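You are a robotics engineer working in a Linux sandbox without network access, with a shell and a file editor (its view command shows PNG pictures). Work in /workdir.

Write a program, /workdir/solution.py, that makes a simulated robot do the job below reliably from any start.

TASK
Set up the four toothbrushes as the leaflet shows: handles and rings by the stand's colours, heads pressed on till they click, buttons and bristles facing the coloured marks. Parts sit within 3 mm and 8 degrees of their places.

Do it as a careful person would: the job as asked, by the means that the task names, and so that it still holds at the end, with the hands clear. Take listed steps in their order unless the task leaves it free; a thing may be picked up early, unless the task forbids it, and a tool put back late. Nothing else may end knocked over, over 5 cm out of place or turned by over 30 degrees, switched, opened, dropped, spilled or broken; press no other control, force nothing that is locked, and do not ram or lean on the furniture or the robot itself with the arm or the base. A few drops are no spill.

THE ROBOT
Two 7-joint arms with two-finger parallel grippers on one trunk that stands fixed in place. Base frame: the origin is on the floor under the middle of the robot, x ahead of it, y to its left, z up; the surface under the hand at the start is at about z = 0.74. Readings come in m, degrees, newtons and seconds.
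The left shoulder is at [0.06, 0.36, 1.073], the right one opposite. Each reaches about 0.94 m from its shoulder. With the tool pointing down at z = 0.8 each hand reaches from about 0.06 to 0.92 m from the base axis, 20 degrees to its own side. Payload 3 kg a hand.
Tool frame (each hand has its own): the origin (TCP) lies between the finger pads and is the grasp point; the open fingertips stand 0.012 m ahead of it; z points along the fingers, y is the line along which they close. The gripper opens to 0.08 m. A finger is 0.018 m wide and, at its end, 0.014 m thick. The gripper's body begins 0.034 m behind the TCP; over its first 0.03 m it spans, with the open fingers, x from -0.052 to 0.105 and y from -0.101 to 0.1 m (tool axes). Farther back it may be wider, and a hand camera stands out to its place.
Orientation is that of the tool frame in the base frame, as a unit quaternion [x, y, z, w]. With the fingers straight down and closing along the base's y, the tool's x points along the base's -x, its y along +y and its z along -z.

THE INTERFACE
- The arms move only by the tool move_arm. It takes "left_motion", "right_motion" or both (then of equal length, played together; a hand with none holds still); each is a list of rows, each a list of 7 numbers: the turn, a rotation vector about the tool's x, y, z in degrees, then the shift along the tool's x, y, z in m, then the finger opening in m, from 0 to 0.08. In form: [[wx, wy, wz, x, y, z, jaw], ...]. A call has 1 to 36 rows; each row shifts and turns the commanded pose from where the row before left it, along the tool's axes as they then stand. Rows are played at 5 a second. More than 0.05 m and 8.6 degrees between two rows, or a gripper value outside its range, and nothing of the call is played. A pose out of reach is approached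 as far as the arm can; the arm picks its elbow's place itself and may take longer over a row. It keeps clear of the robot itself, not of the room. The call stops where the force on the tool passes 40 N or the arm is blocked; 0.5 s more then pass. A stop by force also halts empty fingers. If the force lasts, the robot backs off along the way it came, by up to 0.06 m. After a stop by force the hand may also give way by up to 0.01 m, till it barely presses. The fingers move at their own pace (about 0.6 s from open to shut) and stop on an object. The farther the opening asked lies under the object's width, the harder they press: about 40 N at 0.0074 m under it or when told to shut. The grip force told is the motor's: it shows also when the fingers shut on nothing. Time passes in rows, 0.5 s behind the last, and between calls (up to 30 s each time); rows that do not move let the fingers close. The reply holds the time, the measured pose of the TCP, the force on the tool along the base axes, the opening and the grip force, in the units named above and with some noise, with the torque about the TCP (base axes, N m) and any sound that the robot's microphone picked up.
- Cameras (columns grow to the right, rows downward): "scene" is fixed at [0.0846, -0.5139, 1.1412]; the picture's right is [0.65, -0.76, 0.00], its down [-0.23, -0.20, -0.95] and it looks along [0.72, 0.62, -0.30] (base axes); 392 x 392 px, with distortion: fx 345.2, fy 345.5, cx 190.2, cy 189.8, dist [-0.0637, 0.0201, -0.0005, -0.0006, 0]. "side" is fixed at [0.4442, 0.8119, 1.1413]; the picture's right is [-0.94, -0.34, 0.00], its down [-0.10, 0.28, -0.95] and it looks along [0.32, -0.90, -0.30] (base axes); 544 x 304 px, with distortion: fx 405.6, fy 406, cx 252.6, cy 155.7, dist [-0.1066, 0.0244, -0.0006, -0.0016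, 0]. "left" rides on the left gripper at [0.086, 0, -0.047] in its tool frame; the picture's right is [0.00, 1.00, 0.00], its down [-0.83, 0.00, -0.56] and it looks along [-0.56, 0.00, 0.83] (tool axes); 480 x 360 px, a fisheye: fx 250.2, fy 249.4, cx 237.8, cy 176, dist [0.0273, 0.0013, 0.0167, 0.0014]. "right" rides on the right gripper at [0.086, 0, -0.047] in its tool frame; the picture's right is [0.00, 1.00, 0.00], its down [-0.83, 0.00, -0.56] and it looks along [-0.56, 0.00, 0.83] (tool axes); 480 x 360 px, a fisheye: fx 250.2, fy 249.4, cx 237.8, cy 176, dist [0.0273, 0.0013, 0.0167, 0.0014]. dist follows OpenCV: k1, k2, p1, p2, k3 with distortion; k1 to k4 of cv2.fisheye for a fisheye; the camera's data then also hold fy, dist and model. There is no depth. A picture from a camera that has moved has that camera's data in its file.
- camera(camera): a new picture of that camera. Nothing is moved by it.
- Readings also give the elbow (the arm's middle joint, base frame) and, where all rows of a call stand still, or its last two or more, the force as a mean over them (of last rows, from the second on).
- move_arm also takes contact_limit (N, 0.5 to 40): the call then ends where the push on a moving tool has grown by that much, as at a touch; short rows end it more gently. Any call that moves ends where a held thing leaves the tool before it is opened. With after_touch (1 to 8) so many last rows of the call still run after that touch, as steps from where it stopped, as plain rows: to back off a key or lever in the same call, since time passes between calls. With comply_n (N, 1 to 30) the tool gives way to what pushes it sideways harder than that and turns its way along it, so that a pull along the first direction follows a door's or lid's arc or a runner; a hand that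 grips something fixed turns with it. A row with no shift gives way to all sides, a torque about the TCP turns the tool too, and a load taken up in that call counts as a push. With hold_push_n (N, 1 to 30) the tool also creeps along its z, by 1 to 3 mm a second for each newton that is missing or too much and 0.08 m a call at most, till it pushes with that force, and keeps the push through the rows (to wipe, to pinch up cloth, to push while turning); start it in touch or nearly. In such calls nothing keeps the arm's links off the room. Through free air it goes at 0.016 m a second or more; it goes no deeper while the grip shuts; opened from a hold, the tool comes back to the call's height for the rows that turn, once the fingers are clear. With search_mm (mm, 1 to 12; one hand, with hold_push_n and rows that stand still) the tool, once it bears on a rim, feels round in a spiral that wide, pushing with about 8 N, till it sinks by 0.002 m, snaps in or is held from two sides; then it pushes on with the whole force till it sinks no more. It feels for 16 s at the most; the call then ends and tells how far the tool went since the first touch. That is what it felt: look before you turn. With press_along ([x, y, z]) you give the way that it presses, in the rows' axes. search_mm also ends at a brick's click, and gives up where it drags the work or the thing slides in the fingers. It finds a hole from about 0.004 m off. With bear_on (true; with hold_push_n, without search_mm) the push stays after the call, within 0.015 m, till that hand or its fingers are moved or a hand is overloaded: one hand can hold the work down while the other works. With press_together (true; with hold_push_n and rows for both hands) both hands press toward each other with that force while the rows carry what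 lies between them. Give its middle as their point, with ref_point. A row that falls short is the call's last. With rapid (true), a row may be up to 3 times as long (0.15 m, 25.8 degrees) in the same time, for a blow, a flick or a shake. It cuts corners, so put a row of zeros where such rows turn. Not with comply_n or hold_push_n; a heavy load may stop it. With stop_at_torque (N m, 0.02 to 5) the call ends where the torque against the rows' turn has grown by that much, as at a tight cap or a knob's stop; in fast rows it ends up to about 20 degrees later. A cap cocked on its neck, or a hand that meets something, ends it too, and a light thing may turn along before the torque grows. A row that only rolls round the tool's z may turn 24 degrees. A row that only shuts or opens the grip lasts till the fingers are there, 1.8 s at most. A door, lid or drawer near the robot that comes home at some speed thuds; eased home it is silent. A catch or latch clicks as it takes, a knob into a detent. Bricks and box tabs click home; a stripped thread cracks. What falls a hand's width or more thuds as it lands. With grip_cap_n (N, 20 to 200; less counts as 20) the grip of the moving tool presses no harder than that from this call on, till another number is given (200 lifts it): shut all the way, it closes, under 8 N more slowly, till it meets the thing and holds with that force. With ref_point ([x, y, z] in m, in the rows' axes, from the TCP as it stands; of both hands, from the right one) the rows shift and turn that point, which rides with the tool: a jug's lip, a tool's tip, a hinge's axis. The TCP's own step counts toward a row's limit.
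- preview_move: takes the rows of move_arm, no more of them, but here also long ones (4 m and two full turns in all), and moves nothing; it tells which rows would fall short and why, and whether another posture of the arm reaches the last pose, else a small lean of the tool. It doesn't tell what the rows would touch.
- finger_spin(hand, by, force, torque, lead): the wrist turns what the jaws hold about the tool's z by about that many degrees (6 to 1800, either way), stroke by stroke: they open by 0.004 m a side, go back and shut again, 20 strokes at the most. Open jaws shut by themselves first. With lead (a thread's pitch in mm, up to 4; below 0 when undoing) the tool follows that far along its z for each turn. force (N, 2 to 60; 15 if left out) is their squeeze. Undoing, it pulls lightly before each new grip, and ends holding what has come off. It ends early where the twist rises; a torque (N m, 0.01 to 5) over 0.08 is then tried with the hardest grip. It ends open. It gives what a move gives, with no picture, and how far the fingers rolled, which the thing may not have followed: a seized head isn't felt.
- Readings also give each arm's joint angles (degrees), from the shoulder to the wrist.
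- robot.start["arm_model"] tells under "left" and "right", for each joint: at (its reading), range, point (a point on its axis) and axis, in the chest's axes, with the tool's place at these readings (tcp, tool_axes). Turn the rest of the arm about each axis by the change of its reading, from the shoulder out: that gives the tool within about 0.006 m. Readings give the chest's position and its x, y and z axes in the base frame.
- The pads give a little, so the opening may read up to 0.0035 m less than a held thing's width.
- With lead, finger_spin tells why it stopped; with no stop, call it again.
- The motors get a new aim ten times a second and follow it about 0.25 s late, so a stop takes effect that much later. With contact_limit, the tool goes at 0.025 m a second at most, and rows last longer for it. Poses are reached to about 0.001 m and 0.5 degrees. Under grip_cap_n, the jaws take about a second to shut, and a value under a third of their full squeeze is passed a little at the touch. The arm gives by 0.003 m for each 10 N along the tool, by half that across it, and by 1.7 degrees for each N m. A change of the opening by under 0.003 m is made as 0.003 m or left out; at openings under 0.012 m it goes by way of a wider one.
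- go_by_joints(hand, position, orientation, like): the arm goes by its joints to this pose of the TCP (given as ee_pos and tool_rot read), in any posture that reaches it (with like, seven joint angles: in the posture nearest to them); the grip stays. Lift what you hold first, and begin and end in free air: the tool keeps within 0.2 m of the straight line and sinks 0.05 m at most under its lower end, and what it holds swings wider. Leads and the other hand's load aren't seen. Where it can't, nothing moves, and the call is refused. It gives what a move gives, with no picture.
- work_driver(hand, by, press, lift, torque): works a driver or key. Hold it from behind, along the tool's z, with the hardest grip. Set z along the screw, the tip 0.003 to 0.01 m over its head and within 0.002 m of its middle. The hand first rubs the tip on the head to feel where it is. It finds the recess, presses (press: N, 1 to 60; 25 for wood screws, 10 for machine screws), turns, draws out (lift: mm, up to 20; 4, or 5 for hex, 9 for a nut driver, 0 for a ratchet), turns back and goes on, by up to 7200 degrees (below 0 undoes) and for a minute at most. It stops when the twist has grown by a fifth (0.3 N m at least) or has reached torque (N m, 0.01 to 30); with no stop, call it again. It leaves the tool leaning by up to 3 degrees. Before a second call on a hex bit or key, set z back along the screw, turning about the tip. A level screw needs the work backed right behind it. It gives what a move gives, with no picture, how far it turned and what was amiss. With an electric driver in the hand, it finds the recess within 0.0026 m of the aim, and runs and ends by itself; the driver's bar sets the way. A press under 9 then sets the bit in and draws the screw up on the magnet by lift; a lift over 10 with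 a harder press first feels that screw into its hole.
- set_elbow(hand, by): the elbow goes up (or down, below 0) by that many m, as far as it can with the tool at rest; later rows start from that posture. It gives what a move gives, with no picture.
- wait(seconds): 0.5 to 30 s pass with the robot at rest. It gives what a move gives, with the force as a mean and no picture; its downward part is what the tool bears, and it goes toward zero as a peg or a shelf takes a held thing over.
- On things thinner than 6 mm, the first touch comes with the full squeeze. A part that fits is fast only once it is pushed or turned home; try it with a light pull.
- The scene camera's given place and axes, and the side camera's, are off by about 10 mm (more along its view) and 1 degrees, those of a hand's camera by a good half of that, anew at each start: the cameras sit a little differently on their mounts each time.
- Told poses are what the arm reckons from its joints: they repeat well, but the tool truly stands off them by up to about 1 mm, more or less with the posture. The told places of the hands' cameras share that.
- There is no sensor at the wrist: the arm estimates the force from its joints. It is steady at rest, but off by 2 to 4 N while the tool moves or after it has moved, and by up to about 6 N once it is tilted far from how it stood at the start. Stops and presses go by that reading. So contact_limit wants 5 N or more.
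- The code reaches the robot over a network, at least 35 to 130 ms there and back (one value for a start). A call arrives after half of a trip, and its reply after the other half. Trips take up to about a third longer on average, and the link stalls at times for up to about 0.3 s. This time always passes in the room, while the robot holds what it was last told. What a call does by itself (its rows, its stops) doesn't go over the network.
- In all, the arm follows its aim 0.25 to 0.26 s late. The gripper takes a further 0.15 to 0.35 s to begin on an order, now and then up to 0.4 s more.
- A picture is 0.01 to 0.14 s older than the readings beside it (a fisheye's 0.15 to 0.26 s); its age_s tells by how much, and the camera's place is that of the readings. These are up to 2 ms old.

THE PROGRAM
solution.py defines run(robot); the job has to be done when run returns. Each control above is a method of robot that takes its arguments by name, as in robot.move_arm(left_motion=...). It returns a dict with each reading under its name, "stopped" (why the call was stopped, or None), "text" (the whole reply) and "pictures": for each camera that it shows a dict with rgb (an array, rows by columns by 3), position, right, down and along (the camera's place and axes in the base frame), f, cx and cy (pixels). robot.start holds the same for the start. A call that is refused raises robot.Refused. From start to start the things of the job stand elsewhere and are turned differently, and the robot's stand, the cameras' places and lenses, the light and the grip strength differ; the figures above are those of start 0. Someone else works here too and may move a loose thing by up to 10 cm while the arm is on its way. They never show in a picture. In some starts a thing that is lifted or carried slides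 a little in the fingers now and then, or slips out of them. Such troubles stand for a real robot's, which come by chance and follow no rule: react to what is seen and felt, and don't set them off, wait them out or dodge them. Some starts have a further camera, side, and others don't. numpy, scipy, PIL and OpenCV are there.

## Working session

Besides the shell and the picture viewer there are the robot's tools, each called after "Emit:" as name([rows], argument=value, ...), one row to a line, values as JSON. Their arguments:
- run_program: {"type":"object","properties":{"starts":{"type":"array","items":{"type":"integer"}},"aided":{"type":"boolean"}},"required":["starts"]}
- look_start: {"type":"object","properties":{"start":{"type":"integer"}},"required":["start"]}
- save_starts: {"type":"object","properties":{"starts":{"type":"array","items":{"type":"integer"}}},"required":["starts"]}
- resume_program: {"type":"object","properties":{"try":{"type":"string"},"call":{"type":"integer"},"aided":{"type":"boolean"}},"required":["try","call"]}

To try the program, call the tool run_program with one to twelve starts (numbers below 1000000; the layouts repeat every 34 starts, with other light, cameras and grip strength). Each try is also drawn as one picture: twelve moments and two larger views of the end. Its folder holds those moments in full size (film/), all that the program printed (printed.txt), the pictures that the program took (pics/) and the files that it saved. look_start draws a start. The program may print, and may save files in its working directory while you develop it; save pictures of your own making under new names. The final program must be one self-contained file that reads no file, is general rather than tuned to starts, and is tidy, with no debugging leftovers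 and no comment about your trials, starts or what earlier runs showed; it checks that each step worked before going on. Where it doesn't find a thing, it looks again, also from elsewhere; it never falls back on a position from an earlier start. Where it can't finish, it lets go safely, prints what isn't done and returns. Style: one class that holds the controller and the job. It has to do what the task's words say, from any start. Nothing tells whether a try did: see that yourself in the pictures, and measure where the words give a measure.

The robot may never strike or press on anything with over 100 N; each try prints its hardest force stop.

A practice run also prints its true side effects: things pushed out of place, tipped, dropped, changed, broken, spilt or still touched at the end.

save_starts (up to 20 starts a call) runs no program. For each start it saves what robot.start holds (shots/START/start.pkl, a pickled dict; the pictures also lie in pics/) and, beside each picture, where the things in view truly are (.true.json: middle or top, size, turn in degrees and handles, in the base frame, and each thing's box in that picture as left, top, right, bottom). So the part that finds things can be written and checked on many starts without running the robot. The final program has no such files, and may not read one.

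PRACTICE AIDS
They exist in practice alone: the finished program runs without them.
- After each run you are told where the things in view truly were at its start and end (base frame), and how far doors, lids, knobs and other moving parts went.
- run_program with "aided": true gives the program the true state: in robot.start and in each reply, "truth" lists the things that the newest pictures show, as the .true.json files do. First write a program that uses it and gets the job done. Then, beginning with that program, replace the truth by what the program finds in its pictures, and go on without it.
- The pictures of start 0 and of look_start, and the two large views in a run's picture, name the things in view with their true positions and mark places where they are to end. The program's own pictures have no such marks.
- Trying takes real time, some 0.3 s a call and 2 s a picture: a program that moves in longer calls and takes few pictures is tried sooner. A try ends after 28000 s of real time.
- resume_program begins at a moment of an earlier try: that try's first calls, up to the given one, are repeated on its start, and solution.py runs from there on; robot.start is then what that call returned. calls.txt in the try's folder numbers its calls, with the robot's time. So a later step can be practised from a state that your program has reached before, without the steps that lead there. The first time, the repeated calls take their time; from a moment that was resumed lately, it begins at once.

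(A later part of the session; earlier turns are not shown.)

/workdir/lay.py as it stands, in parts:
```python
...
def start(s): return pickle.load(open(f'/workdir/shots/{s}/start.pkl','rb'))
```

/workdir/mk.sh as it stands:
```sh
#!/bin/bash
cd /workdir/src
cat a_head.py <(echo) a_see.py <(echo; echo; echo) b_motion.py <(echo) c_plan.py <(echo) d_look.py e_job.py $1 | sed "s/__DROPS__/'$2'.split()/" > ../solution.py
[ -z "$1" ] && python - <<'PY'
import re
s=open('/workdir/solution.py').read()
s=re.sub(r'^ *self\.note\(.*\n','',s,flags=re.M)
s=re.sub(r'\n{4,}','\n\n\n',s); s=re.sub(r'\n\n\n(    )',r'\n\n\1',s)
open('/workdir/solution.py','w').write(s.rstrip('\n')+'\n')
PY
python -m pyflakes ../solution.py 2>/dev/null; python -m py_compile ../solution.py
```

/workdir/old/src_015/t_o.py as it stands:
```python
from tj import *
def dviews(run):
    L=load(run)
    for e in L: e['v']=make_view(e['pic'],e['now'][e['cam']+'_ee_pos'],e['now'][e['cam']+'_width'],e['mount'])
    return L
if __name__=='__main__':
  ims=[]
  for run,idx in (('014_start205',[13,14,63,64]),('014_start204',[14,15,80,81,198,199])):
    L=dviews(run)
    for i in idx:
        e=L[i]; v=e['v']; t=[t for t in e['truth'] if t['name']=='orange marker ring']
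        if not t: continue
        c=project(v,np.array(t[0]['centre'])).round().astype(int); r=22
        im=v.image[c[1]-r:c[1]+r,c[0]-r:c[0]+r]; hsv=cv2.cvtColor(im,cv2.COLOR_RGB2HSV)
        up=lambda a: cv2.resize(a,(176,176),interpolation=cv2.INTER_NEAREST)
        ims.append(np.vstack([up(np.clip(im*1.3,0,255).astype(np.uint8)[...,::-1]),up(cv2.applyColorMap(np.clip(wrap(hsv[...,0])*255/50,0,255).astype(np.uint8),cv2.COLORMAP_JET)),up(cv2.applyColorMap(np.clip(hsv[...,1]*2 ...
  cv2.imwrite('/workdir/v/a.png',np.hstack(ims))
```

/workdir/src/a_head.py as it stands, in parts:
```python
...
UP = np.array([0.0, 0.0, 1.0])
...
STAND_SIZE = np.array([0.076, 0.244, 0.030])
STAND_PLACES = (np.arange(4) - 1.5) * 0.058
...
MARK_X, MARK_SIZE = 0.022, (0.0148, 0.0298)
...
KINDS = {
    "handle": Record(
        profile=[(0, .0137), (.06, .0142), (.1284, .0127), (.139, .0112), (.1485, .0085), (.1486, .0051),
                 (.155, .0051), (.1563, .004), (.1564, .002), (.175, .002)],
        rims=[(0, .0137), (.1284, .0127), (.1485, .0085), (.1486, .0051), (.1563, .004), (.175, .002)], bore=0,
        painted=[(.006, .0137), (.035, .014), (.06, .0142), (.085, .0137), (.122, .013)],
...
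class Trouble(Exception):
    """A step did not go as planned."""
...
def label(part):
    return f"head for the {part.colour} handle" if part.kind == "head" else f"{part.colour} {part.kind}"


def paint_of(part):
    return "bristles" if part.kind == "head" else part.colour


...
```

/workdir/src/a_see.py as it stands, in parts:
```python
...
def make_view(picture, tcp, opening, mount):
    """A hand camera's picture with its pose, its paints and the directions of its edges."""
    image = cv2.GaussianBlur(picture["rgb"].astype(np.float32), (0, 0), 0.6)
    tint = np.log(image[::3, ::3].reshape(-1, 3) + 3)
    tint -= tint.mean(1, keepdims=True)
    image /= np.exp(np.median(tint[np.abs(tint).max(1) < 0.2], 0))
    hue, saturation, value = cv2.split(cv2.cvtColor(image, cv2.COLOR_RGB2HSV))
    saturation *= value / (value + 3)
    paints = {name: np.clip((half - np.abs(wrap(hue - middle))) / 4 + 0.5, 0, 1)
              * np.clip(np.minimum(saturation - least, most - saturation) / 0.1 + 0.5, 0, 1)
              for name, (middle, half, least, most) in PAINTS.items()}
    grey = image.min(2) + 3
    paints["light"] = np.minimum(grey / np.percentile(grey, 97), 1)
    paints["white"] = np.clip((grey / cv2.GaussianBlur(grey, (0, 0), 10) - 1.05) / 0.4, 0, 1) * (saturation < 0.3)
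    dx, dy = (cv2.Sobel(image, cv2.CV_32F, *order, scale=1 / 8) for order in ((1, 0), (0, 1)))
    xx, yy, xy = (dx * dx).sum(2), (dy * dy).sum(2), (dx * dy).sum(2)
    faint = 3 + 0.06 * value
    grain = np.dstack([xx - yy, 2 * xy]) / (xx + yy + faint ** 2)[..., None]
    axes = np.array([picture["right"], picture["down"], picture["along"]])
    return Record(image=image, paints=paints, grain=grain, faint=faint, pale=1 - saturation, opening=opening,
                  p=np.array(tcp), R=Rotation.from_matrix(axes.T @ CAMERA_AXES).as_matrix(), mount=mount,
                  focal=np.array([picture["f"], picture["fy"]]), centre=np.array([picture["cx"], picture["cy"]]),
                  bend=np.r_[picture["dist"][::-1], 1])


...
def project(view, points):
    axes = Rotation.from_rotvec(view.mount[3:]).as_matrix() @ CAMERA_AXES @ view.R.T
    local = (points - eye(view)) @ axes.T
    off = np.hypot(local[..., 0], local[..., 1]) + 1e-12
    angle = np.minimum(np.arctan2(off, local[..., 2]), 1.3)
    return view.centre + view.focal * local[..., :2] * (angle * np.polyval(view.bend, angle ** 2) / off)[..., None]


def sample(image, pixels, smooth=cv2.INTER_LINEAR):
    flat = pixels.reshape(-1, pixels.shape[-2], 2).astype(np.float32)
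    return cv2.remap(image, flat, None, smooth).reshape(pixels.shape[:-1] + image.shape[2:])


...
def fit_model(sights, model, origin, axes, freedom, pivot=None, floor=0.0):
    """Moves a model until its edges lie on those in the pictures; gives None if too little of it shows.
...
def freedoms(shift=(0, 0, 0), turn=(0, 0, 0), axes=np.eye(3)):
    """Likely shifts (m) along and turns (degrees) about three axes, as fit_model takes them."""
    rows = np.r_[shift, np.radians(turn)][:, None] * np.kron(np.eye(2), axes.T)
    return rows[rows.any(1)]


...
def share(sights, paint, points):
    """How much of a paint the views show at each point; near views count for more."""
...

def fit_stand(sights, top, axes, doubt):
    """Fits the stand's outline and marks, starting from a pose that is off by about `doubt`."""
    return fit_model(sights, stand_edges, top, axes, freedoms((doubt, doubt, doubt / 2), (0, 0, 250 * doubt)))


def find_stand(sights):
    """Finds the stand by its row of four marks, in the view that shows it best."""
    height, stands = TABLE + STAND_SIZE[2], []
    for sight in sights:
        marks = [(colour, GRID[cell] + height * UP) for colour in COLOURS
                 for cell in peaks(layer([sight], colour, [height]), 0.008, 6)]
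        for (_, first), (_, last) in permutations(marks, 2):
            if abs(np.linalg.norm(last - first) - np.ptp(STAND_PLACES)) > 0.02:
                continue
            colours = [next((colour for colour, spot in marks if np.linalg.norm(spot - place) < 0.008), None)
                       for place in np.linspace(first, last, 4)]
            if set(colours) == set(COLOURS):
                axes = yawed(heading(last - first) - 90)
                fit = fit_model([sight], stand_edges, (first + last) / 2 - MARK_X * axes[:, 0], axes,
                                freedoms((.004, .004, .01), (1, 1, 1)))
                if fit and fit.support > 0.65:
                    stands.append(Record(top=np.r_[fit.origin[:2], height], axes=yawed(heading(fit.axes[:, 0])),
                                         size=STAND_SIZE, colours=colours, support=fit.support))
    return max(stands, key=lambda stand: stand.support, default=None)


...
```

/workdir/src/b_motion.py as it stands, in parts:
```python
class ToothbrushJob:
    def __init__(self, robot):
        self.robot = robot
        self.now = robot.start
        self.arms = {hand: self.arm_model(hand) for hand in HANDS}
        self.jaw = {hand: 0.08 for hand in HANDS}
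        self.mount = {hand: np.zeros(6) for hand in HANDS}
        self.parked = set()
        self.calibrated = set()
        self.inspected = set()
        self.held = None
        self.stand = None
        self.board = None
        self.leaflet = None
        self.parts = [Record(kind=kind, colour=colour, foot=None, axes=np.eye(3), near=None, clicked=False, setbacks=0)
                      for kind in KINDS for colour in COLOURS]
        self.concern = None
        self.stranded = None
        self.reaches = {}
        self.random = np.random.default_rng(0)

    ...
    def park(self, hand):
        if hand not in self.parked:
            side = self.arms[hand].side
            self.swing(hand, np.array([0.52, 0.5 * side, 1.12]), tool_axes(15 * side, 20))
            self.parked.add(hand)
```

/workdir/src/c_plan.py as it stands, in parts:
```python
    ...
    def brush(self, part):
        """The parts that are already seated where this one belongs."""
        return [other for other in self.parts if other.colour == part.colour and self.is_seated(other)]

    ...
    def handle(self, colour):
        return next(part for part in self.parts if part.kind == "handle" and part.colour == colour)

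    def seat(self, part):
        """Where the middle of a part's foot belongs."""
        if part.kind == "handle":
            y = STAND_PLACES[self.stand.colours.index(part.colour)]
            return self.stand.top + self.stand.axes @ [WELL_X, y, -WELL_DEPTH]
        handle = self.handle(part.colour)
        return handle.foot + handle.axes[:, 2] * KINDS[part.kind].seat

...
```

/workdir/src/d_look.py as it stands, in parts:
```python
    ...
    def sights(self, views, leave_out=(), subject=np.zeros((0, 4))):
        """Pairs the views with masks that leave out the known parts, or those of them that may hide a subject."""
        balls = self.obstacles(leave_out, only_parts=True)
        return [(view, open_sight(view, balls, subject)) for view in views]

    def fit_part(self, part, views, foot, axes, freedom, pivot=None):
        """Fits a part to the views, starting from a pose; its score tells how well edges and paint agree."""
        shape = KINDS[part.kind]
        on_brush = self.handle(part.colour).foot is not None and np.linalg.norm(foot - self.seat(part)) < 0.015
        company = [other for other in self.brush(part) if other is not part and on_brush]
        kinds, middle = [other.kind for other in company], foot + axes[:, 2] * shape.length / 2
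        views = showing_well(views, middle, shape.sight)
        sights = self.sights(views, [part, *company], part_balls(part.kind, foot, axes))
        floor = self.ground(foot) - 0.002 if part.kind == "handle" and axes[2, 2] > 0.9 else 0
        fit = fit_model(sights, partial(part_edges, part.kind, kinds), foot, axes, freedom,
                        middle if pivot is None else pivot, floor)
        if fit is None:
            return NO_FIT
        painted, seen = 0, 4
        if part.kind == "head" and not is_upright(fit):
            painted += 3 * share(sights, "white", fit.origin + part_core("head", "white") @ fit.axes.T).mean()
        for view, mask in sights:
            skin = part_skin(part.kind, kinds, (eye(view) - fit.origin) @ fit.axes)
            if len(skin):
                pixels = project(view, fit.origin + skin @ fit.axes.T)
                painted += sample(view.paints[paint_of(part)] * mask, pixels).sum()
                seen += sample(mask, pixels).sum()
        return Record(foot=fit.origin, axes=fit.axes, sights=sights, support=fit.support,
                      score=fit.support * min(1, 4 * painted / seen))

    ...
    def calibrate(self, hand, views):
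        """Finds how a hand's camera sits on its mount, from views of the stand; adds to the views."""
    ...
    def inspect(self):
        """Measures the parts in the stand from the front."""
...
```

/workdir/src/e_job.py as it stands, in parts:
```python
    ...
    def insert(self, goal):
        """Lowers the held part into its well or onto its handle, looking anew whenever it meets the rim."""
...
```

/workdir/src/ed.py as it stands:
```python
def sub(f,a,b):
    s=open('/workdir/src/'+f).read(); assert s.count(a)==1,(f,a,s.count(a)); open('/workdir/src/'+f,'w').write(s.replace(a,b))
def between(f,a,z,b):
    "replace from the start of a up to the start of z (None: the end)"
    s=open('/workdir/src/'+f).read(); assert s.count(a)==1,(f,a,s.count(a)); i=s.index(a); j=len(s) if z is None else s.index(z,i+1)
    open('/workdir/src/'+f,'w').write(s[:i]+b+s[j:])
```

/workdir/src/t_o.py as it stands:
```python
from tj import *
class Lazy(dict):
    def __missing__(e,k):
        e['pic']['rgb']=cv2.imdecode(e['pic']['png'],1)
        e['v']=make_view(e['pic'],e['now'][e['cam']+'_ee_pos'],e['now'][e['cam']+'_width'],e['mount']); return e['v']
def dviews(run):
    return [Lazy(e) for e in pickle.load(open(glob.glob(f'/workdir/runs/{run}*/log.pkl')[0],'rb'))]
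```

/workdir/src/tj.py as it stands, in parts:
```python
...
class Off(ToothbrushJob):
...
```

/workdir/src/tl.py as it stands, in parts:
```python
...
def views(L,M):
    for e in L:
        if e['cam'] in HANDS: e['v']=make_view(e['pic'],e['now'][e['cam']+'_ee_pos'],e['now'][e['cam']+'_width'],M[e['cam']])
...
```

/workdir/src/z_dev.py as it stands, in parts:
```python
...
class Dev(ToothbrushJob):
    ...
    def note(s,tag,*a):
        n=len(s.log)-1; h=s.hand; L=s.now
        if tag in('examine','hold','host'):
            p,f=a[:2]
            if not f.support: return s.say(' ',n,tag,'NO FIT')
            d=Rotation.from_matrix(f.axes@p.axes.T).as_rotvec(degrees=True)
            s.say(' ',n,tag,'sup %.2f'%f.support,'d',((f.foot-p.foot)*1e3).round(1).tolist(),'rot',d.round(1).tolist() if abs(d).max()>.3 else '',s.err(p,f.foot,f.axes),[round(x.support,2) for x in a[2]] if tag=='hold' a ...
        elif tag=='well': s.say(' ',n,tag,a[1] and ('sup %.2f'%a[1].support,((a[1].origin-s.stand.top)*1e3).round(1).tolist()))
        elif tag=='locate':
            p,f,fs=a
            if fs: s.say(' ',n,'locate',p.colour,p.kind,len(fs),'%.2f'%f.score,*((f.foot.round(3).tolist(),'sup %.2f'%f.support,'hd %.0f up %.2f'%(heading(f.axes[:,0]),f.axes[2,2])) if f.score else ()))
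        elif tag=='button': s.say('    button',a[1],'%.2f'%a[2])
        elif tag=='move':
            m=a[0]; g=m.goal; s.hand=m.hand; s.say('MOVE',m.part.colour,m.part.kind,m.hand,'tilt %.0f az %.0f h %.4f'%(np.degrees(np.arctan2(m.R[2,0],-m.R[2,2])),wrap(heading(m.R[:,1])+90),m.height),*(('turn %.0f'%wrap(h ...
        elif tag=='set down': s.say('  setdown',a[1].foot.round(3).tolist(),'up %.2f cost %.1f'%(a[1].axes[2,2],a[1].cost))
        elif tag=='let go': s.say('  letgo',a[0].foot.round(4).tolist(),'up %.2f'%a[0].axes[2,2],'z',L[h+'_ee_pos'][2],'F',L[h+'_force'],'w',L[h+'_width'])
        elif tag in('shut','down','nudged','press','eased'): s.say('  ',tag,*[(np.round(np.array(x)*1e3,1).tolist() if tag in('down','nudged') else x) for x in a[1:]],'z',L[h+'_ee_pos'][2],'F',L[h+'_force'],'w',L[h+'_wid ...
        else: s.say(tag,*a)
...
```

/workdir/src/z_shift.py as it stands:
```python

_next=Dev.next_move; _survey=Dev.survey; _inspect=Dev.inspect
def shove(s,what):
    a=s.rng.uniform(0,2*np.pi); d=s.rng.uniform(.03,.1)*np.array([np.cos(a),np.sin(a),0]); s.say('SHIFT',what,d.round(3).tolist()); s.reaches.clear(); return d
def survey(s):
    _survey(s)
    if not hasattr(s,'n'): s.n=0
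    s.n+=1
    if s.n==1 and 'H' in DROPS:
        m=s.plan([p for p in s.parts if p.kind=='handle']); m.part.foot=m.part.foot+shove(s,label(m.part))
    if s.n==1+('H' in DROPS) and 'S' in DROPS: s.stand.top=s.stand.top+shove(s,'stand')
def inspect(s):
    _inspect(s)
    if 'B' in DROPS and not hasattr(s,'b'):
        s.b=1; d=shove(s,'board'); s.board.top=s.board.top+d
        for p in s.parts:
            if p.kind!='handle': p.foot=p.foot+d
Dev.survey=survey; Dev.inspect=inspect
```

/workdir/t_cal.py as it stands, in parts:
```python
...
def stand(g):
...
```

```bash
cd /workdir; grep -h " well " runs/01[5-9]*/dev.txt runs/02[0-4]*/dev.txt runs/026_start2{28,29,31}/dev.txt | sed "s/.*sup \([0-9.]*\).*/\1/" | sort | uniq -c | tr '\n' ' '; sed -n 1,40p src/t_st.py; ls src
```

```text
      1 0.14       1 0.28       1 0.43       2 0.96      13 0.97      51 0.98      38 0.99 from t_o import *
def state(run,i):
    L=dviews(run); J=Off(); J.stand,J.board,J.parts,J.held=pickle.loads(L[i]['state']); J.held=None
    J.leaflet=find_leaflet(J.sights([L[k]['v'] for k in range(14)])); J.inspected=set(KINDS); J.inspect=lambda:None
    return J
def get(J,n): return next(p for p in J.parts if label(p)==n)
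def why(self,part,balls):
    shape, upright, along = KINDS[part.kind], is_upright(part), part.axes[:, 2]
    turns = np.arange(0, 360, 15) if upright else np.add.outer((0, 180), (0,-25,25,-50,50)).ravel()
    height, turn, tilt = np.transpose(list(product(shape.holds, turns, (-45,-30,-15, 0, 20, 35, 45, 50, 65))))
    R = tool_axes(heading(along) + turn, tilt); p = self.grasp_point(part, height, 0, R)
    skew = np.arcsin(np.abs(R[:, :, 1] @ along)); radius = np.interp(height - 0.009, *np.transpose(shape.profile))
    opening = 2 * radius / np.cos(skew) + 0.022 * np.tan(skew) + 0.012
    bite = part.foot[2] + height * along[2] - p[:, 2] + tip_drop(R); own=part_balls(part.kind, part.foot, part.axes)
    for hand in HANDS:
        at,cost=self.postures(hand,p,R); g=self.gaps(at,opening,balls); g2=self.gaps(at,opening,own); hr=self.headroom(at,opening)
        ok=np.isfinite(cost)&(bite>0); k=ok&(hr>.0005)&(g2>.0015)
        print('  ',hand,'reach',np.isfinite(cost).sum(),'bite',ok.sum(),'room',(ok&(hr>.0005)).sum(),'own',k.sum(),'all',(k&(g>.0015)).sum(),[(height[i],int(turn[i]),int(tilt[i]),round(g[i],4)) for i in np.flatnonzero(k)[np.argsort(-g[k])[:4]]])
if __name__=='__main__':
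  for run,i,n in [('022_start223',170,'blue ring'),('022_start225',153,'orange ring'),('022_start224',54,'pink handle'),('022_start226',52,'green handle')]:
    J=state(run,i); p=get(J,n); print(run,p.foot,p.axes[:,2],'leaflet',J.leaflet and J.leaflet.top)
    why(J,p,J.obstacles([p]))
    movable=[o for o in J.parts if o is not p and o.foot is not None and (o.kind=='handle' or not J.is_seated(o)) and all(r.kind=='ring' for r in J.riders(o))]
    balls=J.obstacles([p,*movable,*chain(*map(J.riders,movable))]); ms=J.odd_grasps(p,balls,movable)
    print('  clearing',len(ms),[([label(h) for h in m.hindrances],round(m.cost,1)) for m in ms[:6]], {label(h):bool(J.rescue(h)) for m in ms[:6] for h in m.hindrances})
    why(J,p,balls)
a_head.py
a_see.py
b_motion.py
c_plan.py
d_look.py
e_job.py
ed.py
t_a.py
t_b.py
t_c.py
t_col.py
t_f.py
t_g.py
t_h.py
t_hh.py
t_k.py
t_l.py
t_l2.py
t_lh.py
t_ly.py
t_mc.py
t_mv.py
t_o.py
t_o2.py
t_o3.py
t_p.py
t_plan.py
t_r.py
t_s.py
t_st.py
t_st2.py
t_why.py
t_y.py
tj.py
tl.py
tl2.py
z_aided.py
z_dev.py
z_drop.py
z_exp.py
z_shift.py
z_survey.py
```

```bash
cd /workdir; grep -h "  press \|eased" runs/026_start228/dev.txt | cut -c1-160 | head -20; for f in runs/01[4-9]*/dev.txt runs/02*/dev.txt; do echo -n "$(echo $f | cut -c6-17):$(grep -h '  press ' $f | awk '{print $3}' | sort -n | uniq -c | awk '{printf "%sx%s,", $2,$1}')  "; done
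```

```text
 844    press 14 z 0.9596 F [-2.8 1.2 13.4] w 0.0084
 846    press 20 z 0.9543 F [-2.3 -1.3 16.4] w 0.0084
 849    eased z 0.9544 F [0.8 1.7 4.4] w 0.0084
 898    press 14 z 0.9602 F [0.4 2.8 13.9] w 0.0084
 901    press 20 z 0.9552 F [0.6 3.2 19.3] w 0.0084
 904    eased z 0.9552 F [2.1 0.4 3.9] w 0.0084
 949    press 14 z 0.9586 F [-0.8 2.3 14.3] w 0.0084
 951    press 20 z 0.9541 F [1.9 0.6 20.3] w 0.0084
 954    eased z 0.9538 F [3.3 0.9 3.6] w 0.0084
 997    press 14 z 0.9597 F [1.2 3.0 13.9] w 0.0084
1000    press 20 z 0.9551 F [2.5 2.2 18.9] w 0.0084
1003    eased z 0.955 F [3.4 2.0 4.9] w 0.0084
014_start204:14x4,20x4,  014_start205:  015_start205:14x4,20x4,25x3,  015_start206:14x4,20x3,25x1,  015_start207:14x3,20x3,  015_start208:14x3,20x3,25x2,  015_start209:14x4,20x4,  015_start210:14x4,20x3,  015_start211:  015_start212:14x4,20x4,  016_start207:14x4,20x3,  016_start208:14x4,20x4,  016_start211:14x3,20x3,25x2,  017_start213:14x3,20x3,  017_start214:14x2,20x2,25x2,  017_start215:14x2,20x2,  017_start216:14x3,20x3,25x1,  018_start213:  019_start217:14x4,20x4,  019_start218:14x3,20x3,25x1,  019_start219:14x3,20x3,25x1,  019_start220:14x3,20x3,25x1,  020_start221:  020_start222:  021_start222:  022_start223:14x3,20x3,25x1,  022_start224:14x3,20x3,25x1,  022_start225:14x3,20x3,25x1,  022_start226:14x3,20x3,  022_start227:14x4,20x4,25x2,  023_start223:14x4,20x4,  024_start225:14x4,20x4,25x1,  026_start228:14x4,20x4,  026_start229:14x4,20x4,  026_start230:14x1,20x1,  026_start231:14x4,20x3,  
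```

```bash
cd /workdir; grep -n "note(" src/d_look.py src/e_job.py | cut -c1-140; python - <<'EOF'
import sys; sys.path.insert(0,'src')
from ed import sub, between
sub('a_see.py','''def sample(image, pixels, smooth=cv2.INTER_LINEAR):
''','''def sample(image, pixels, smooth=cv2.INTER_LINEAR):
    if not pixels.size:
        return np.zeros(pixels.shape[:-1] + image.shape[2:])
''')
sub('a_see.py','''    image /= np.exp(np.median(tint[np.abs(tint).max(1) < 0.2], 0))
''','''    tinge = np.abs(tint).max(1)
    image /= np.exp(np.median(tint[tinge <= max(0.2, np.percentile(tinge, 5))], 0))
''')
sub('d_look.py','''            if len(skin):
                pixels = project(view, fit.origin + skin @ fit.axes.T)
                painted += sample(view.paints[paint_of(part)] * mask, pixels).sum()
                seen += sample(mask, pixels).sum()
''','''            pixels = project(view, fit.origin + skin @ fit.axes.T)
            painted += sample(view.paints[paint_of(part)] * mask, pixels).sum()
            seen += sample(mask, pixels).sum()
''')
EOF
sed -n '/def find_furniture/,/def missing/p;/def survey/,/def examine(/p;/def examine_seat/,/def inspect/p' src/d_look.py; sed -n '/def work/,$p' src/e_job.py; cat src/t_o.py
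```

```text
src/d_look.py:117:            self.note("locate", part, fit, fits)
src/d_look.py:139:        self.note("button", part, facing, contrast)
src/d_look.py:192:                self.note("mount", hand, len(sightings), misfit)
src/d_look.py:265:        self.note("examine", part, fit)
src/d_look.py:285:        self.note("hold", part, fit, fits)
src/d_look.py:296:            self.note("well", part, fit)
src/d_look.py:306:            self.note("host", other, fit)
src/e_job.py:43:        self.note("shut", part)
src/e_job.py:123:            self.note("down", part, offset, left)
src/e_job.py:128:                self.note("nudged", part, offset, left)
src/e_job.py:149:                self.note("press", part, force)
src/e_job.py:153:                self.note("press", part, "more")
src/e_job.py:158:        self.note("eased", part)
src/e_job.py:174:                self.note("set down", part, goal)
src/e_job.py:182:        self.note("let go", part)
src/e_job.py:248:                self.note("move", move)
src/e_job.py:255:                self.note("TROUBLE", trouble)
    def find_furniture(self, views):
        """Updates the places of the stand, the board and the leaflet."""
        sights = self.sights(views)
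        fit = fit_stand(sights, self.stand.top, self.stand.axes, 0.003)
        if not fit or fit.support < 0.6:
            moved = find_stand(sights)
            fit = moved and fit_stand(sights, moved.top, moved.axes, 0.003)
        if fit and fit.support > 0.6:
            self.stand.top, self.stand.axes = np.r_[fit.origin[:2], self.stand.top[2]], fit.axes
        self.board = find_board(sights) or self.board
        self.leaflet = find_leaflet(sights) or self.leaflet
        self.reaches.clear()

    def missing(self, *kinds):
    def survey(self):
        """Looks the table over, from more places if need be, until everything on it is found."""
        views = {hand: [] for hand in HANDS}
        for hand in HANDS:
            p = self.pose(hand)[0]
            if p[2] < 1.06:
                self.slide(hand, np.r_[p[:2], 1.08])
            self.set_jaw(hand, 0.08)
        for stances in OVERVIEWS:
            for hand in HANDS:
                side = self.arms[hand].side
                views[hand] += self.tour(hand, [(np.array([x, side * y, z]), tool_axes(side * azimuth, tilt))
                                                for x, y, z, azimuth, tilt in stances])
                self.stand = self.stand or find_stand(self.sights(views[hand]))
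                if self.stand and hand not in self.calibrated:
                    self.calibrate(hand, views[hand])
            if len(self.calibrated) == 2:
                self.take_stock(views["left"] + views["right"], stances is OVERVIEWS[-1])
                if not self.missing(*KINDS):
                    return
        if len(self.calibrated) < 2:
            raise Trouble("the stand does not show well")

    def examine(self, hand, part):
    def examine_seat(self, part, view):
        """Measures the well or the handle that takes a part."""
        if part.kind == "handle":
            fit = fit_stand(self.sights([view]), self.stand.top, self.stand.axes, 0.002)
            self.note("well", part, fit)
            if not fit or fit.support < 0.6:
                raise Trouble("the stand is not where it was")
            self.stand.top, self.stand.axes = np.r_[fit.origin[:2], self.stand.top[2]], fit.axes
            return
        handle = self.handle(part.colour)
        foot, doubt = handle.foot, 0.002
        for other in reversed([other for other in self.brush(part) if other is not part]):
            lift = KINDS[other.kind].seat * UP
            fit = self.fit_part(other, [view], foot + lift, other.axes, freedoms((doubt, doubt, 0)))
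            self.note("host", other, fit)
            if fit.support < 0.3:
                raise Trouble(f"the {label(other)} is not where it was")
            foot, doubt = fit.foot - lift, 0.0006
        handle.foot = foot

    def inspect(self):
    def work(self):
        """Makes move after move; after any trouble it frees the hand and looks everything over."""
        unsure, troubles = True, 0
        for _ in range(MOST_MOVES):
            try:
                if self.held:
                    self.set_down()
                self.concern = None
                if unsure:
                    self.survey()
                move = self.next_move()
                if move is None:
                    return
                self.note("move", move)
                self.concern, unsure = move.part, move.goal is None or bool(self.riders(move.part))
                move.part.setbacks += move.goal is None
                self.pick(move)
                if move.goal:
                    self.put(move.goal)
            except (Trouble, self.robot.Refused) as trouble:
                self.note("TROUBLE", trouble)
                print(f"Looking again: {trouble}.")
                unsure, troubles = True, troubles + 1
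                if self.concern:
                    self.concern.setbacks += 1
                if troubles == MOST_TROUBLES:
                    return

    def run(self):
        self.work()
        with suppress(Trouble, self.robot.Refused):
            if self.held:
                self.set_down()
        for hand in HANDS:
            with suppress(Trouble, self.robot.Refused):
                self.park(hand)
        undone = [label(part) for part in self.parts if not self.is_done(part)]
        print("Not done: " + ", ".join(undone) + "." if undone else "All four toothbrushes are set up.")


def run(robot):
    ToothbrushJob(robot).run()
from tj import *
class Lazy(dict):
    def __missing__(e,k):
        e['pic']['rgb']=cv2.imdecode(e['pic']['png'],1)
        e['v']=make_view(e['pic'],e['now'][e['cam']+'_ee_pos'],e['now'][e['cam']+'_width'],e['mount']); return e['v']
def dviews(run):
    return [Lazy(e) for e in pickle.load(open(glob.glob(f'/workdir/runs/{run}*/log.pkl')[0],'rb'))]
```

```bash
cd /workdir; cat src/tj.py; ./mk.sh; cd src; cat > t_mk.py <<'EOF'
from t_o import *
import sys
for run in ['026_start230','026_start228','022_start224','022_start227','019_start217','016_start208','015_start210']:
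    L=dviews(run); out=[]
    for i,e in enumerate(L):
        if e['tag']!='examine_hold': continue
        st,bo,parts,held=pickle.loads(e['state'])
        if not held or held.part.kind!='handle': continue
        J=Off(); J.stand,J.board,J.parts,J.held=st,bo,parts,held
        v=e['v']; held.part.foot,held.part.axes=v.p+v.R@held.foot,v.R@held.axes
        if np.linalg.norm((held.part.foot-J.seat(held.part))[:2])<.02 or np.linalg.norm((held.part.foot-J.seat(held.part))[:2])>.1: continue
        s=J.sights([v]); fit=fit_stand(s,st.top,st.axes,.002)
        if not fit: continue
        marks=fit.origin+np.c_[np.full(4,MARK_X),STAND_PLACES,np.zeros(4)]@fit.axes.T
        out.append((i,round(fit.support,2),[round(float(share(s,c,m[None])[0]),2) for c,m in zip(st.colours,marks)]))
    print(run,out)
EOF
timeout 500 python t_mk.py
```

```text
import sys,time,pickle,glob; sys.path.insert(0,'/workdir')
exec(''.join(open('/workdir/src/'+f).read()+'\n' for f in ('a_head.py','a_see.py','b_motion.py','c_plan.py','d_look.py','e_job.py')))
from dv import load
from mont import mont
from lay import start,truth
np.set_printoptions(suppress=True,linewidth=200,precision=4,legacy='1.25')
exec(open('/workdir/src/tl.py').read().split("precision=4)\n")[1])
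class Off(ToothbrushJob):
    verbose=0
    def __init__(s): super().__init__(Record(start=start(0))); s.notes={}
    def look_at(s,*a): return []
    def note(s,tag,part,*a):
        if tag=='locate':
            fit,fits=a; far=[f.score for f in fits if f.score and (np.linalg.norm(f.foot-fit.foot)>.008)]
            s.notes.setdefault(id(part),[]).append(f"{fit.score:.2f}({getattr(fit,'paint',0):.2f})/{max(far,default=0):.2f}")
        if tag=='button': s.notes[id(part)].append(f'b{a[1]:.2f}')
def errs(J,T):
    out=[]
    for p in J.parts:
        if p.foot is None: out.append(f'{p.colour} {p.kind} MISSING {J.notes.get(id(p))}'); continue
        c=[tpose(t) for t in T if tpose(t)[0]==p.kind and (p.kind=='head' or p.colour in t['name'])]; c=min(c,key=lambda x:np.linalg.norm(x[1]-p.foot))
        out.append(f"{p.colour[0]}{p.kind[:2]} {np.linalg.norm(p.foot-c[1])*1e3:.1f}"+(f" {wrap(heading(p.axes[:,0])-heading(c[2][:,0])):+.0f}d" if p.kind!='ring' else '')+' '+' '.join(J.notes.get(id(p),[])))
    return out
def setup(run):
    L=load(run); J=Off(); views(L,J.mount); V={h:[e['v'] for e in L if e['cam']==h and e['tag']=='survey'] for h in HANDS}
    J.stand=max(filter(None,map(find_stand,J.sights(V['left'][:3]))),key=lambda s:s.support)
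    for h in HANDS: J.calibrate(h,V[h][:7])
    return L,J,V
026_start230 [(19, 0.99, [0.94, 0.93, 0.9, 0.86]), (20, 0.99, [0.0, 0.94, 0.93, 0.91]), (38, 0.25, [0.0, 0.0, 0.0, 0.0]), (39, 0.24, [0.0, 0.0, 0.0, 0.0]), (56, 0.61, [0.0, 0.0, 0.0, 0.0]), (64, 0.53, [0.0, 0.0, 0.0, 0.0]), (81, 0.68, [0.0, 0.0, 0.0, 0.0]), (89, 0.78, [0.0, 0.0, 0.0, 0.0]), (97, 0.78, [0.0, 0.0, 0.0, 0.0])]
026_start228 [(32, 0.28, [0.0, 0.0, 0.0, 0.0]), (49, 0.98, [0.95, 0.95, 0.94, 0.92]), (57, 0.99, [0.95, 0.95, 0.0, 0.0]), (65, 0.98, [0.94, 0.95, 0.0, 0.95]), (73, 0.98, [0.92, 0.94, 0.95, 0.0])]
022_start224 [(34, 0.99, [0.0, 0.0, 0.0, 0.95]), (42, 0.98, [0.95, 0.0, 0.95, 0.93]), (50, 0.99, [0.95, 0.95, 0.93, 0.91])]
022_start227 [(19, 0.98, [0.93, 0.94, 0.0, 0.94]), (32, 0.97, [0.0, 0.0, 0.94, 0.93]), (54, 0.97, [0.95, 0.94, 0.93, 0.91]), (76, 0.97, [0.91, 0.93, 0.94, 0.0])]
019_start217 [(36, 0.98, [0.0, 0.93, 0.9, 0.86]), (37, 0.98, [0.0, 0.95, 0.94, 0.92]), (45, 0.99, [0.95, 0.96, 0.0, 0.0]), (53, 0.98, [0.94, 0.95, 0.96, 0.0]), (103, 0.97, [0.92, 0.0, 0.95, 0.0])]
016_start208 [(20, 0.99, [0.94, 0.95, 0.0, 0.95]), (28, 0.99, [0.95, 0.0, 0.95, 0.0]), (36, 0.99, [0.96, 0.95, 0.7, 0.92]), (44, 0.98, [0.91, 0.93, 0.94, 0.0])]
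015_start210 [(19, 0.98, [0.92, 0.94, 0.95, 0.0]), (26, 0.98, [0.0, 0.95, 0.94, 0.92]), (33, 0.98, [0.94, 0.95, 0.0, 0.95]), (46, 0.98, [0.95, 0.0, 0.94, 0.93])]
```

```bash
cd /workdir; python - <<'EOF'
import sys; sys.path.insert(0,'src')
from ed import sub, between
between('a_see.py','def fit_stand(','def find_stand(','''def fit_stand(sights, stand, doubt):
    """Measures the stand anew from a pose that is off by about `doubt`; gives None if it is not there."""
    fit = fit_model(sights, stand_edges, stand.top, stand.axes, freedoms((doubt, doubt, doubt / 2), (0, 0, 250 * doubt)))
    if fit is None or fit.support < 0.6:
        return None
    marks = fit.origin + np.array([[MARK_X, place, 0] for place in STAND_PLACES]) @ fit.axes.T
    shown = np.array([share(sights, colour, marks) for colour in stand.colours])
    if shown.sum() > 2 * shown.trace() + 0.5:
        return None
    return Record(top=np.r_[fit.origin[:2], stand.top[2]], axes=fit.axes, size=STAND_SIZE, colours=stand.colours,
                  support=fit.support)


''')
sub('a_see.py','''    fit = fit_model(sights, stand_edges, stand.top, stand.axes, freedoms((doubt, doubt, doubt / 2), (0, 0, 250 * doubt)))
''','''    freedom = freedoms((doubt, doubt, doubt / 2), (0, 0, 250 * doubt))
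    fit = fit_model(sights, stand_edges, stand.top, stand.axes, freedom)
''')
between('d_look.py','''        fit = fit_stand(sights, self.stand.top, self.stand.axes, 0.003)
''','''        self.board = find_board''','''        stands = [fit_stand(sights, guess, 0.003) for guess in (self.stand, find_stand(sights)) if guess]
        self.stand = max(filter(None, stands), key=lambda stand: stand.support, default=self.stand)
''')
sub('d_look.py','''                self.stand = self.stand or find_stand(self.sights(views[hand]))
                if self.stand and hand not in self.calibrated:
                    self.calibrate(hand, views[hand])
''','''                if hand not in self.calibrated:
                    self.stand = find_stand(self.sights(views[hand])) or self.stand
                    if self.stand:
                        self.calibrate(hand, views[hand])
''')
between('d_look.py','''            fit = fit_stand(self.sights([view]), self.stand.top, self.stand.axes, 0.002)
''','''    def inspect(self):''','''            stand = fit_stand(self.sights([view]), self.stand, 0.002)
            self.note("well", part, stand)
            if stand is None:
                raise Trouble("the stand is not where it was")
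            self.stand = stand
            return
        hosts = [other for other in self.brush(part) if other is not part]
        foot, doubt = self.handle(part.colour).foot, 0.002
        for host in reversed(hosts):
            lift = KINDS[host.kind].seat * UP
            fit = self.fit_part(host, [view], foot + lift, host.axes, freedoms((doubt, doubt, 0)))
            self.note("host", host, fit)
            if fit.support < 0.3:
                raise Trouble(f"the {label(host)} is not where it was")
            foot, doubt = fit.foot - lift, 0.0006
        for host in hosts:
            host.foot = np.r_[foot[:2], host.foot[2]]

''')
sub('z_dev.py',"((a[1].origin-s.stand.top)*1e3)","((a[1].top-s.stand.top)*1e3)")
sub('e_job.py','except (Trouble, self.robot.Refused) as trouble:','except self.mishaps as trouble:')
sub('e_job.py','''        with suppress(Trouble, self.robot.Refused):
            if self.held:''','''        with suppress(*self.mishaps):
            if self.held:''')
sub('e_job.py','''            with suppress(Trouble, self.robot.Refused):
                self.park(hand)''','''            with suppress(*self.mishaps):
                self.park(hand)''')
sub('b_motion.py','''        self.now = robot.start
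''','''        self.mishaps = (Trouble, robot.Refused, ValueError)
        self.now = robot.start
''')
sub('tj.py','Record(start=start(0))','Record(start=start(0),Refused=KeyError)')
EOF
grep -n "fit_stand" src/*.py | cut -c1-120; ./mk.sh; python tidy.py
```

```text
src/a_see.py:328:def fit_stand(sights, stand, doubt):
src/d_look.py:200:        stands = [fit_stand(sights, guess, 0.003) for guess in (self.stand, find_stand(sights)) if gue
src/d_look.py:291:            stand = fit_stand(self.sights([view]), self.stand, 0.002)
src/t_h.py:39:                if kind=='handle': rec('target_stand',fit_stand(J.sights([v]),J.stand.top,J.stand.axes,.00
src/t_mk.py:12:        s=J.sights([v]); fit=fit_stand(s,st.top,st.axes,.002)
unused top: ['__init__']
attrs never read: {'white'}
```

```bash
cd /workdir; ./mk.sh "z_dev.py z_shift.py" "H S B"
```

```text
(no output)
```

Emit:
run_program(starts=[230,232,233,234,235,236], aided=true)

```text
start 230: the program ran to its end; ended at 1086 s after 807 calls; force stops 0; side effects: none; picture: runs/027_start230/film.png
truly, at the start (base frame, m): blue toothbrush handle middle [0.741, 0.226, 0.828], turned -71.0 degrees; blue marker ring middle [0.66, -0.297, 0.768], turned -77.0 degrees; green toothbrush handle middle [0.695, 0.3, 0.828], turned -144.0 degrees; green marker ring middle [0.638, -0.199, 0.768], turned -77.0 degrees; pink toothbrush handle middle [0.689, 0.417, 0.828], turned -58.0 degrees; pink marker ring middle [0.671, -0.346, 0.768], turned -77.0 degrees; orange toothbrush handle middle [0.814, 0.295, 0.828], turned -77.0 degrees; orange marker ring middle [0.649, -0.248, 0.768], turned -77.0 degrees; brush head middle [0.691, -0.187, 0.79], turned -97.0 degrees; brush head middle [0.702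, -0.237, 0.79], turned -62.0 degrees; brush head middle [0.713, -0.285, 0.79], turned -77.0 degrees; brush head middle [0.724, -0.335, 0.79], turned -47.0 degrees; brush head board middle [0.682, -0.267, 0.754], turned -77.0 degrees; toothbrush charging stand middle [0.778, 0.05, 0.755], turned -90.0 degrees
truly, at the end (base frame, m): blue toothbrush handle middle [0.787, 0.137, 0.835], turned -90.0 degrees; blue marker ring middle [0.786, 0.137, 0.9], turned -111.0 degrees; green toothbrush handle middle [0.786, 0.08, 0.835], turned -90.0 degrees; green marker ring middle [0.787, 0.079, 0.9], turned -63.0 degrees; pink toothbrush handle middle [0.787, 0.021, 0.835], turned -89.0 degrees; pink marker ring middle [0.786, 0.022, 0.9], turned -67.0 degrees; orange toothbrush handle middle [0.786, -0.036, 0.835], turned -89.0 degrees; orange marker ring middle [0.786, -0.036, 0.9], turned -74.0 degrees; brush head middle [0.785, 0.137, 0.94], turned -91.0 degrees; brush head middle [0.785, 0.08, 0.941], turned -91.0 degrees; brush head middle [0.785, 0.022, 0.94], turned -90.0 degrees; brush head middle [0.784, -0.036, 0.94], turned -89.0 degrees
Looking again: the green handle is not where it was.
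Looking again: the stand is not where it was.
Looking again: the pink ring is not where it was.
All four toothbrushes are set up.
moves 18 ['TROUBLE the green handle is not where it was', 'TROUBLE the stand is not where it was', 'TROUBLE the pink ring is not where it was']

start 232: the program ran to its end; ended at 1485 s after 941 calls; force stops 0; side effects: none; picture: runs/027_start232/film.png
truly, at the start (base frame, m): blue toothbrush handle middle [0.722, 0.168, 0.828], turned -89.0 degrees; blue marker ring middle [0.62, -0.259, 0.768], turned -126.0 degrees; green toothbrush handle middle [0.88, 0.298, 0.828], turned -159.0 degrees; green marker ring middle [0.679, -0.179, 0.768], turned -126.0 degrees; pink toothbrush handle middle [0.702, 0.282, 0.828], turned -88.0 degrees; pink marker ring middle [0.59, -0.3, 0.768], turned -126.0 degrees; orange toothbrush handle middle [0.811, 0.176, 0.828], turned -85.0 degrees; orange marker ring middle [0.649, -0.219, 0.768], turned -126.0 degrees; brush head middle [0.723, -0.21, 0.79], turned -146.0 degrees; brush head middle [0.693, -0.252, 0.79], turned -111.0 degrees; brush head middle [0.663, -0.291, 0.79], turned -126.0 degrees; brush head middle [0.634, -0.333, 0.79], turned -96.0 degrees; brush head board middle [0.657, -0.256, 0.754], turned -126.0 degrees; toothbrush charging stand middle [0.778, 0.0, 0.755], turned -90.0 degrees
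truly, at the end (base frame, m): blue toothbrush handle middle [0.991, 0.17, 0.754], turned 9.0 degrees; blue marker ring middle [0.62, -0.259, 0.768], turned -126.0 degrees; green toothbrush handle middle [0.786, 0.029, 0.835], turned -90.0 degrees; green marker ring middle [0.786, 0.029, 0.9], turned -115.0 degrees; pink toothbrush handle middle [0.786, -0.029, 0.835], turned -90.0 degrees; pink marker ring middle [0.785, -0.029, 0.9], turned -99.0 degrees; orange toothbrush handle middle [0.786, -0.087, 0.835], turned -86.0 degrees; orange marker ring middle [0.785, -0.087, 0.9], turned -77.0 degrees; brush head middle [0.723, -0.21, 0.79], turned -146.0 degrees; brush head middle [0.784, 0.029, 0.94], turned -91.0 degrees; brush head middle [0.784, -0.029, 0.94], turned -90.0 degrees; brush head middle [0.784, -0.087, 0.94], turned -90.0 degrees
Looking again: the blue handle is not where it was.
Looking again: the stand is not where it was.
Looking again: the blue handle is not to be seen or not to be reached.
Looking again: the blue handle is not to be seen or not to be reached.
Looking again: the blue handle is not to be seen or not to be reached.
Looking again: the blue handle is not to be seen or not to be reached.
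Looking again: the blue handle is not to be seen or not to be reached.
Looking again: the orange ring is not where it was.
Not done: blue handle, blue ring, head for the blue handle.
moves 16 ['TROUBLE the blue handle is not where it was', 'TROUBLE the stand is not where it was', 'TROUBLE the blue handle is not to be seen or not to be reached', 'TROUBLE the blue handle is not to be seen or not to be reached', 'TROUBLE the blue handle is not to be seen or not to be reached', 'TROUBLE the blue handle is not to be seen or not to be reached', 'TROUBLE the blue handle is not to be seen or not to be reached', 'TROUBLE the orange ring is not where it was']

start 233: the program ran to its end; ended at 981 s after 730 calls; force stops 0; side effects: none; picture: runs/027_start233/film.png
truly, at the start (base frame, m): blue toothbrush handle middle [0.662, 0.214, 0.828], turned -87.0 degrees; blue marker ring middle [0.763, -0.34, 0.768], turned -114.0 degrees; green toothbrush handle middle [0.92, 0.265, 0.828], turned -127.0 degrees; green marker ring middle [0.804, -0.249, 0.768], turned -114.0 degrees; pink toothbrush handle middle [0.719, 0.188, 0.828], turned -113.0 degrees; pink marker ring middle [0.743, -0.386, 0.768], turned -114.0 degrees; orange toothbrush handle middle [0.816, 0.138, 0.828], turned -127.0 degrees; orange marker ring middle [0.784, -0.295, 0.768], turned -114.0 degrees; brush head middle [0.854, -0.271, 0.79], turned -134.0 degrees; brush head middle [0.833, -0.317, 0.79], turned -99.0 degrees; brush head middle [0.813, -0.363, 0.79], turned -114.0 degrees; brush head middle [0.792, -0.409, 0.79], turned -84.0 degrees; brush head board middle [0.799, -0.329, 0.754], turned -114.0 degrees; toothbrush charging stand middle [0.778, -0.05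, 0.755], turned -90.0 degrees
truly, at the end (base frame, m): blue toothbrush handle middle [0.786, 0.037, 0.835], turned -89.0 degrees; blue marker ring middle [0.787, 0.038, 0.9], turned -78.0 degrees; green toothbrush handle middle [0.786, -0.022, 0.835], turned -92.0 degrees; green marker ring middle [0.786, -0.021, 0.9], turned -43.0 degrees; pink toothbrush handle middle [0.786, -0.079, 0.835], turned -88.0 degrees; pink marker ring middle [0.787, -0.078, 0.9], turned -118.0 degrees; orange toothbrush handle middle [0.786, -0.136, 0.835], turned -90.0 degrees; orange marker ring middle [0.786, -0.136, 0.9], turned -90.0 degrees; brush head middle [0.785, 0.037, 0.94], turned -90.0 degrees; brush head middle [0.784, -0.022, 0.94], turned -90.0 degrees; brush head middle [0.785, -0.079, 0.94], turned -92.0 degrees; brush head middle [0.785, -0.136, 0.94], turned -91.0 degrees
Looking again: the blue handle is not where it was.
Looking again: the stand is not where it was.
Looking again: the pink ring is not where it was.
All four toothbrushes are set up.
moves 16 ['TROUBLE the blue handle is not where it was', 'TROUBLE the stand is not where it was', 'TROUBLE the pink ring is not where it was']

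start 234: the program ran to its end; ended at 1183 s after 801 calls; force stops 0; side effects: none; picture: runs/027_start234/film.png
truly, at the start (base frame, m): blue toothbrush handle middle [0.624, 0.157, 0.828], turned -95.0 degrees; blue marker ring middle [0.699, -0.246, 0.768], turned -122.0 degrees; green toothbrush handle middle [0.69, 0.289, 0.828], turned -163.0 degrees; green marker ring middle [0.751, -0.16, 0.768], turned -122.0 degrees; pink toothbrush handle middle [0.579, 0.3, 0.828], turned -101.0 degrees; pink marker ring middle [0.673, -0.288, 0.768], turned -122.0 degrees; orange toothbrush handle middle [0.875, 0.223, 0.828], turned -94.0 degrees; orange marker ring middle [0.725, -0.203, 0.768], turned -122.0 degrees; brush head middle [0.798, -0.188, 0.79], turned -142.0 degrees; brush head middle [0.771, -0.232, 0.79], turned -107.0 degrees; brush head middle [0.745, -0.274, 0.79], turned -122.0 degrees; brush head middle [0.719, -0.318, 0.79], turned -92.0 degrees; brush head board middle [0.736, -0.239, 0.754], turned -122.0 degrees; toothbrush charging stand middle [0.778, 0.05, 0.755], turned -90.0 degrees
truly, at the end (base frame, m): blue toothbrush handle middle [0.787, 0.137, 0.835], turned -88.0 degrees; blue marker ring middle [0.787, 0.137, 0.9], turned -112.0 degrees; green toothbrush handle middle [0.786, 0.079, 0.835], turned -91.0 degrees; green marker ring middle [0.786, 0.08, 0.9], turned -113.0 degrees; pink toothbrush handle middle [0.786, 0.021, 0.835], turned -88.0 degrees; pink marker ring middle [0.786, 0.021, 0.9], turned -112.0 degrees; orange toothbrush handle middle [0.787, -0.038, 0.835], turned -90.0 degrees; orange marker ring middle [0.787, -0.038, 0.9], turned -84.0 degrees; brush head middle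 [0.785, 0.137, 0.94], turned -91.0 degrees; brush head middle [0.785, 0.079, 0.94], turned -91.0 degrees; brush head middle [0.784, 0.021, 0.94], turned -91.0 degrees; brush head middle [0.785, -0.038, 0.94], turned -89.0 degrees
Looking again: the blue handle is not where it was.
Looking again: the stand is not where it was.
Looking again: the green ring is not where it was.
All four toothbrushes are set up.
moves 17 ['TROUBLE the blue handle is not where it was', 'TROUBLE the stand is not where it was', 'TROUBLE the green ring is not where it was']

start 235: the program ran to its end; ended at 1162 s after 811 calls; force stops 0; side effects: none; picture: runs/027_start235/film.png
truly, at the start (base frame, m): blue toothbrush handle middle [0.745, 0.15, 0.828], turned -99.0 degrees; blue marker ring middle [0.673, -0.304, 0.768], turned -74.0 degrees; green toothbrush handle middle [0.747, 0.385, 0.828], turned -103.0 degrees; green marker ring middle [0.646, -0.208, 0.768], turned -74.0 degrees; pink toothbrush handle middle [0.811, 0.35, 0.828], turned -107.0 degrees; pink marker ring middle [0.687, -0.352, 0.768], turned -74.0 degrees; orange toothbrush handle middle [0.753, 0.235, 0.828], turned -128.0 degrees; orange marker ring middle [0.66, -0.256, 0.768], turned -74.0 degrees; brush head middle [0.699, -0.193, 0.79], turned -94.0 degrees; brush head middle [0.712, -0.242, 0.79], turned -59.0 degrees; brush head middle [0.726, -0.289, 0.79], turned -74.0 degrees; brush head middle [0.74, -0.338, 0.79], turned -44.0 degrees; brush head board middle [0.694, -0.273, 0.754], turned -74.0 degrees
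truly, at the end (base frame, m): blue toothbrush handle middle [0.837, 0.086, 0.835], turned -91.0 degrees; blue marker ring middle [0.837, 0.086, 0.9], turned -115.0 degrees; green toothbrush handle middle [0.836, 0.029, 0.835], turned -88.0 degrees; green marker ring middle [0.836, 0.03, 0.9], turned -50.0 degrees; pink toothbrush handle middle [0.837, -0.03, 0.835], turned -91.0 degrees; pink marker ring middle [0.836, -0.03, 0.9], turned -64.0 degrees; orange toothbrush handle middle [0.837, -0.087, 0.835], turned -89.0 degrees; orange marker ring middle [0.836, -0.088, 0.9], turned -73.0 degrees; brush head middle [0.835, 0.086, 0.94], turned -90.0 degrees; brush head middle [0.834, 0.029, 0.94], turned -90.0 degrees; brush head middle [0.835, -0.03, 0.94], turned -92.0 degrees; brush head middle [0.835, -0.087, 0.94], turned -90.0 degrees
Looking again: the pink handle has slipped out of the fingers.
Looking again: the stand is not where it was.
Looking again: the pink ring is not where it was.
All four toothbrushes are set up.
moves 17 ['TROUBLE the pink handle has slipped out of the fingers', 'TROUBLE the stand is not where it was', 'TROUBLE the pink ring is not where it was']

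start 236: the program ran to its end; ended at 1046 s after 759 calls; force stops 0; side effects: none; picture: runs/027_start236/film.png
truly, at the start (base frame, m): blue toothbrush handle middle [0.627, 0.24, 0.828], turned -73.0 degrees; blue marker ring middle [0.614, -0.352, 0.768], turned -82.0 degrees; green toothbrush handle middle [0.864, 0.355, 0.828], turned -144.0 degrees; green marker ring middle [0.599, -0.253, 0.768], turned -82.0 degrees; pink toothbrush handle middle [0.588, 0.302, 0.828], turned -51.0 degrees; pink marker ring middle [0.621, -0.402, 0.768], turned -82.0 degrees; orange toothbrush handle middle [0.768, 0.269, 0.828], turned -92.0 degrees; orange marker ring middle [0.607, -0.303, 0.768], turned -82.0 degrees; brush head middle [0.653, -0.245, 0.79], turned -102.0 degrees; brush head middle [0.66, -0.295, 0.79], turned -67.0 degrees; brush head middle [0.668, -0.344, 0.79], turned -82.0 degrees; brush head middle [0.675, -0.395, 0.79], turned -52.0 degrees; brush head board middle [0.638, -0.323, 0.754], turned -82.0 degrees; toothbrush charging stand middle [0.778, 0.0, 0.755], turned -90.0 degrees
truly, at the end (base frame, m): blue toothbrush handle middle [0.787, 0.087, 0.835], turned -88.0 degrees; blue marker ring middle [0.787, 0.087, 0.9], turned -87.0 degrees; green toothbrush handle middle [0.786, 0.029, 0.835], turned -90.0 degrees; green marker ring middle [0.786, 0.029, 0.9], turned -43.0 degrees; pink toothbrush handle middle [0.786, -0.028, 0.835], turned -90.0 degrees; pink marker ring middle [0.786, -0.029, 0.9], turned -66.0 degrees; orange toothbrush handle middle [0.786, -0.086, 0.835], turned -89.0 degrees; orange marker ring middle [0.786, -0.086, 0.9], turned -58.0 degrees; brush head middle [0.785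, 0.087, 0.94], turned -89.0 degrees; brush head middle [0.784, 0.029, 0.94], turned -91.0 degrees; brush head middle [0.785, -0.029, 0.94], turned -89.0 degrees; brush head middle [0.784, -0.087, 0.94], turned -90.0 degrees; brush head board middle [0.638, -0.323, 0.754], turned -82.0 degrees
Looking again: the blue handle is not where it was.
Looking again: the stand is not where it was.
Looking again: the green ring is not where it was.
All four toothbrushes are set up.
moves 17 ['TROUBLE the blue handle is not where it was', 'TROUBLE the stand is not where it was', 'TROUBLE the green ring is not where it was']
```

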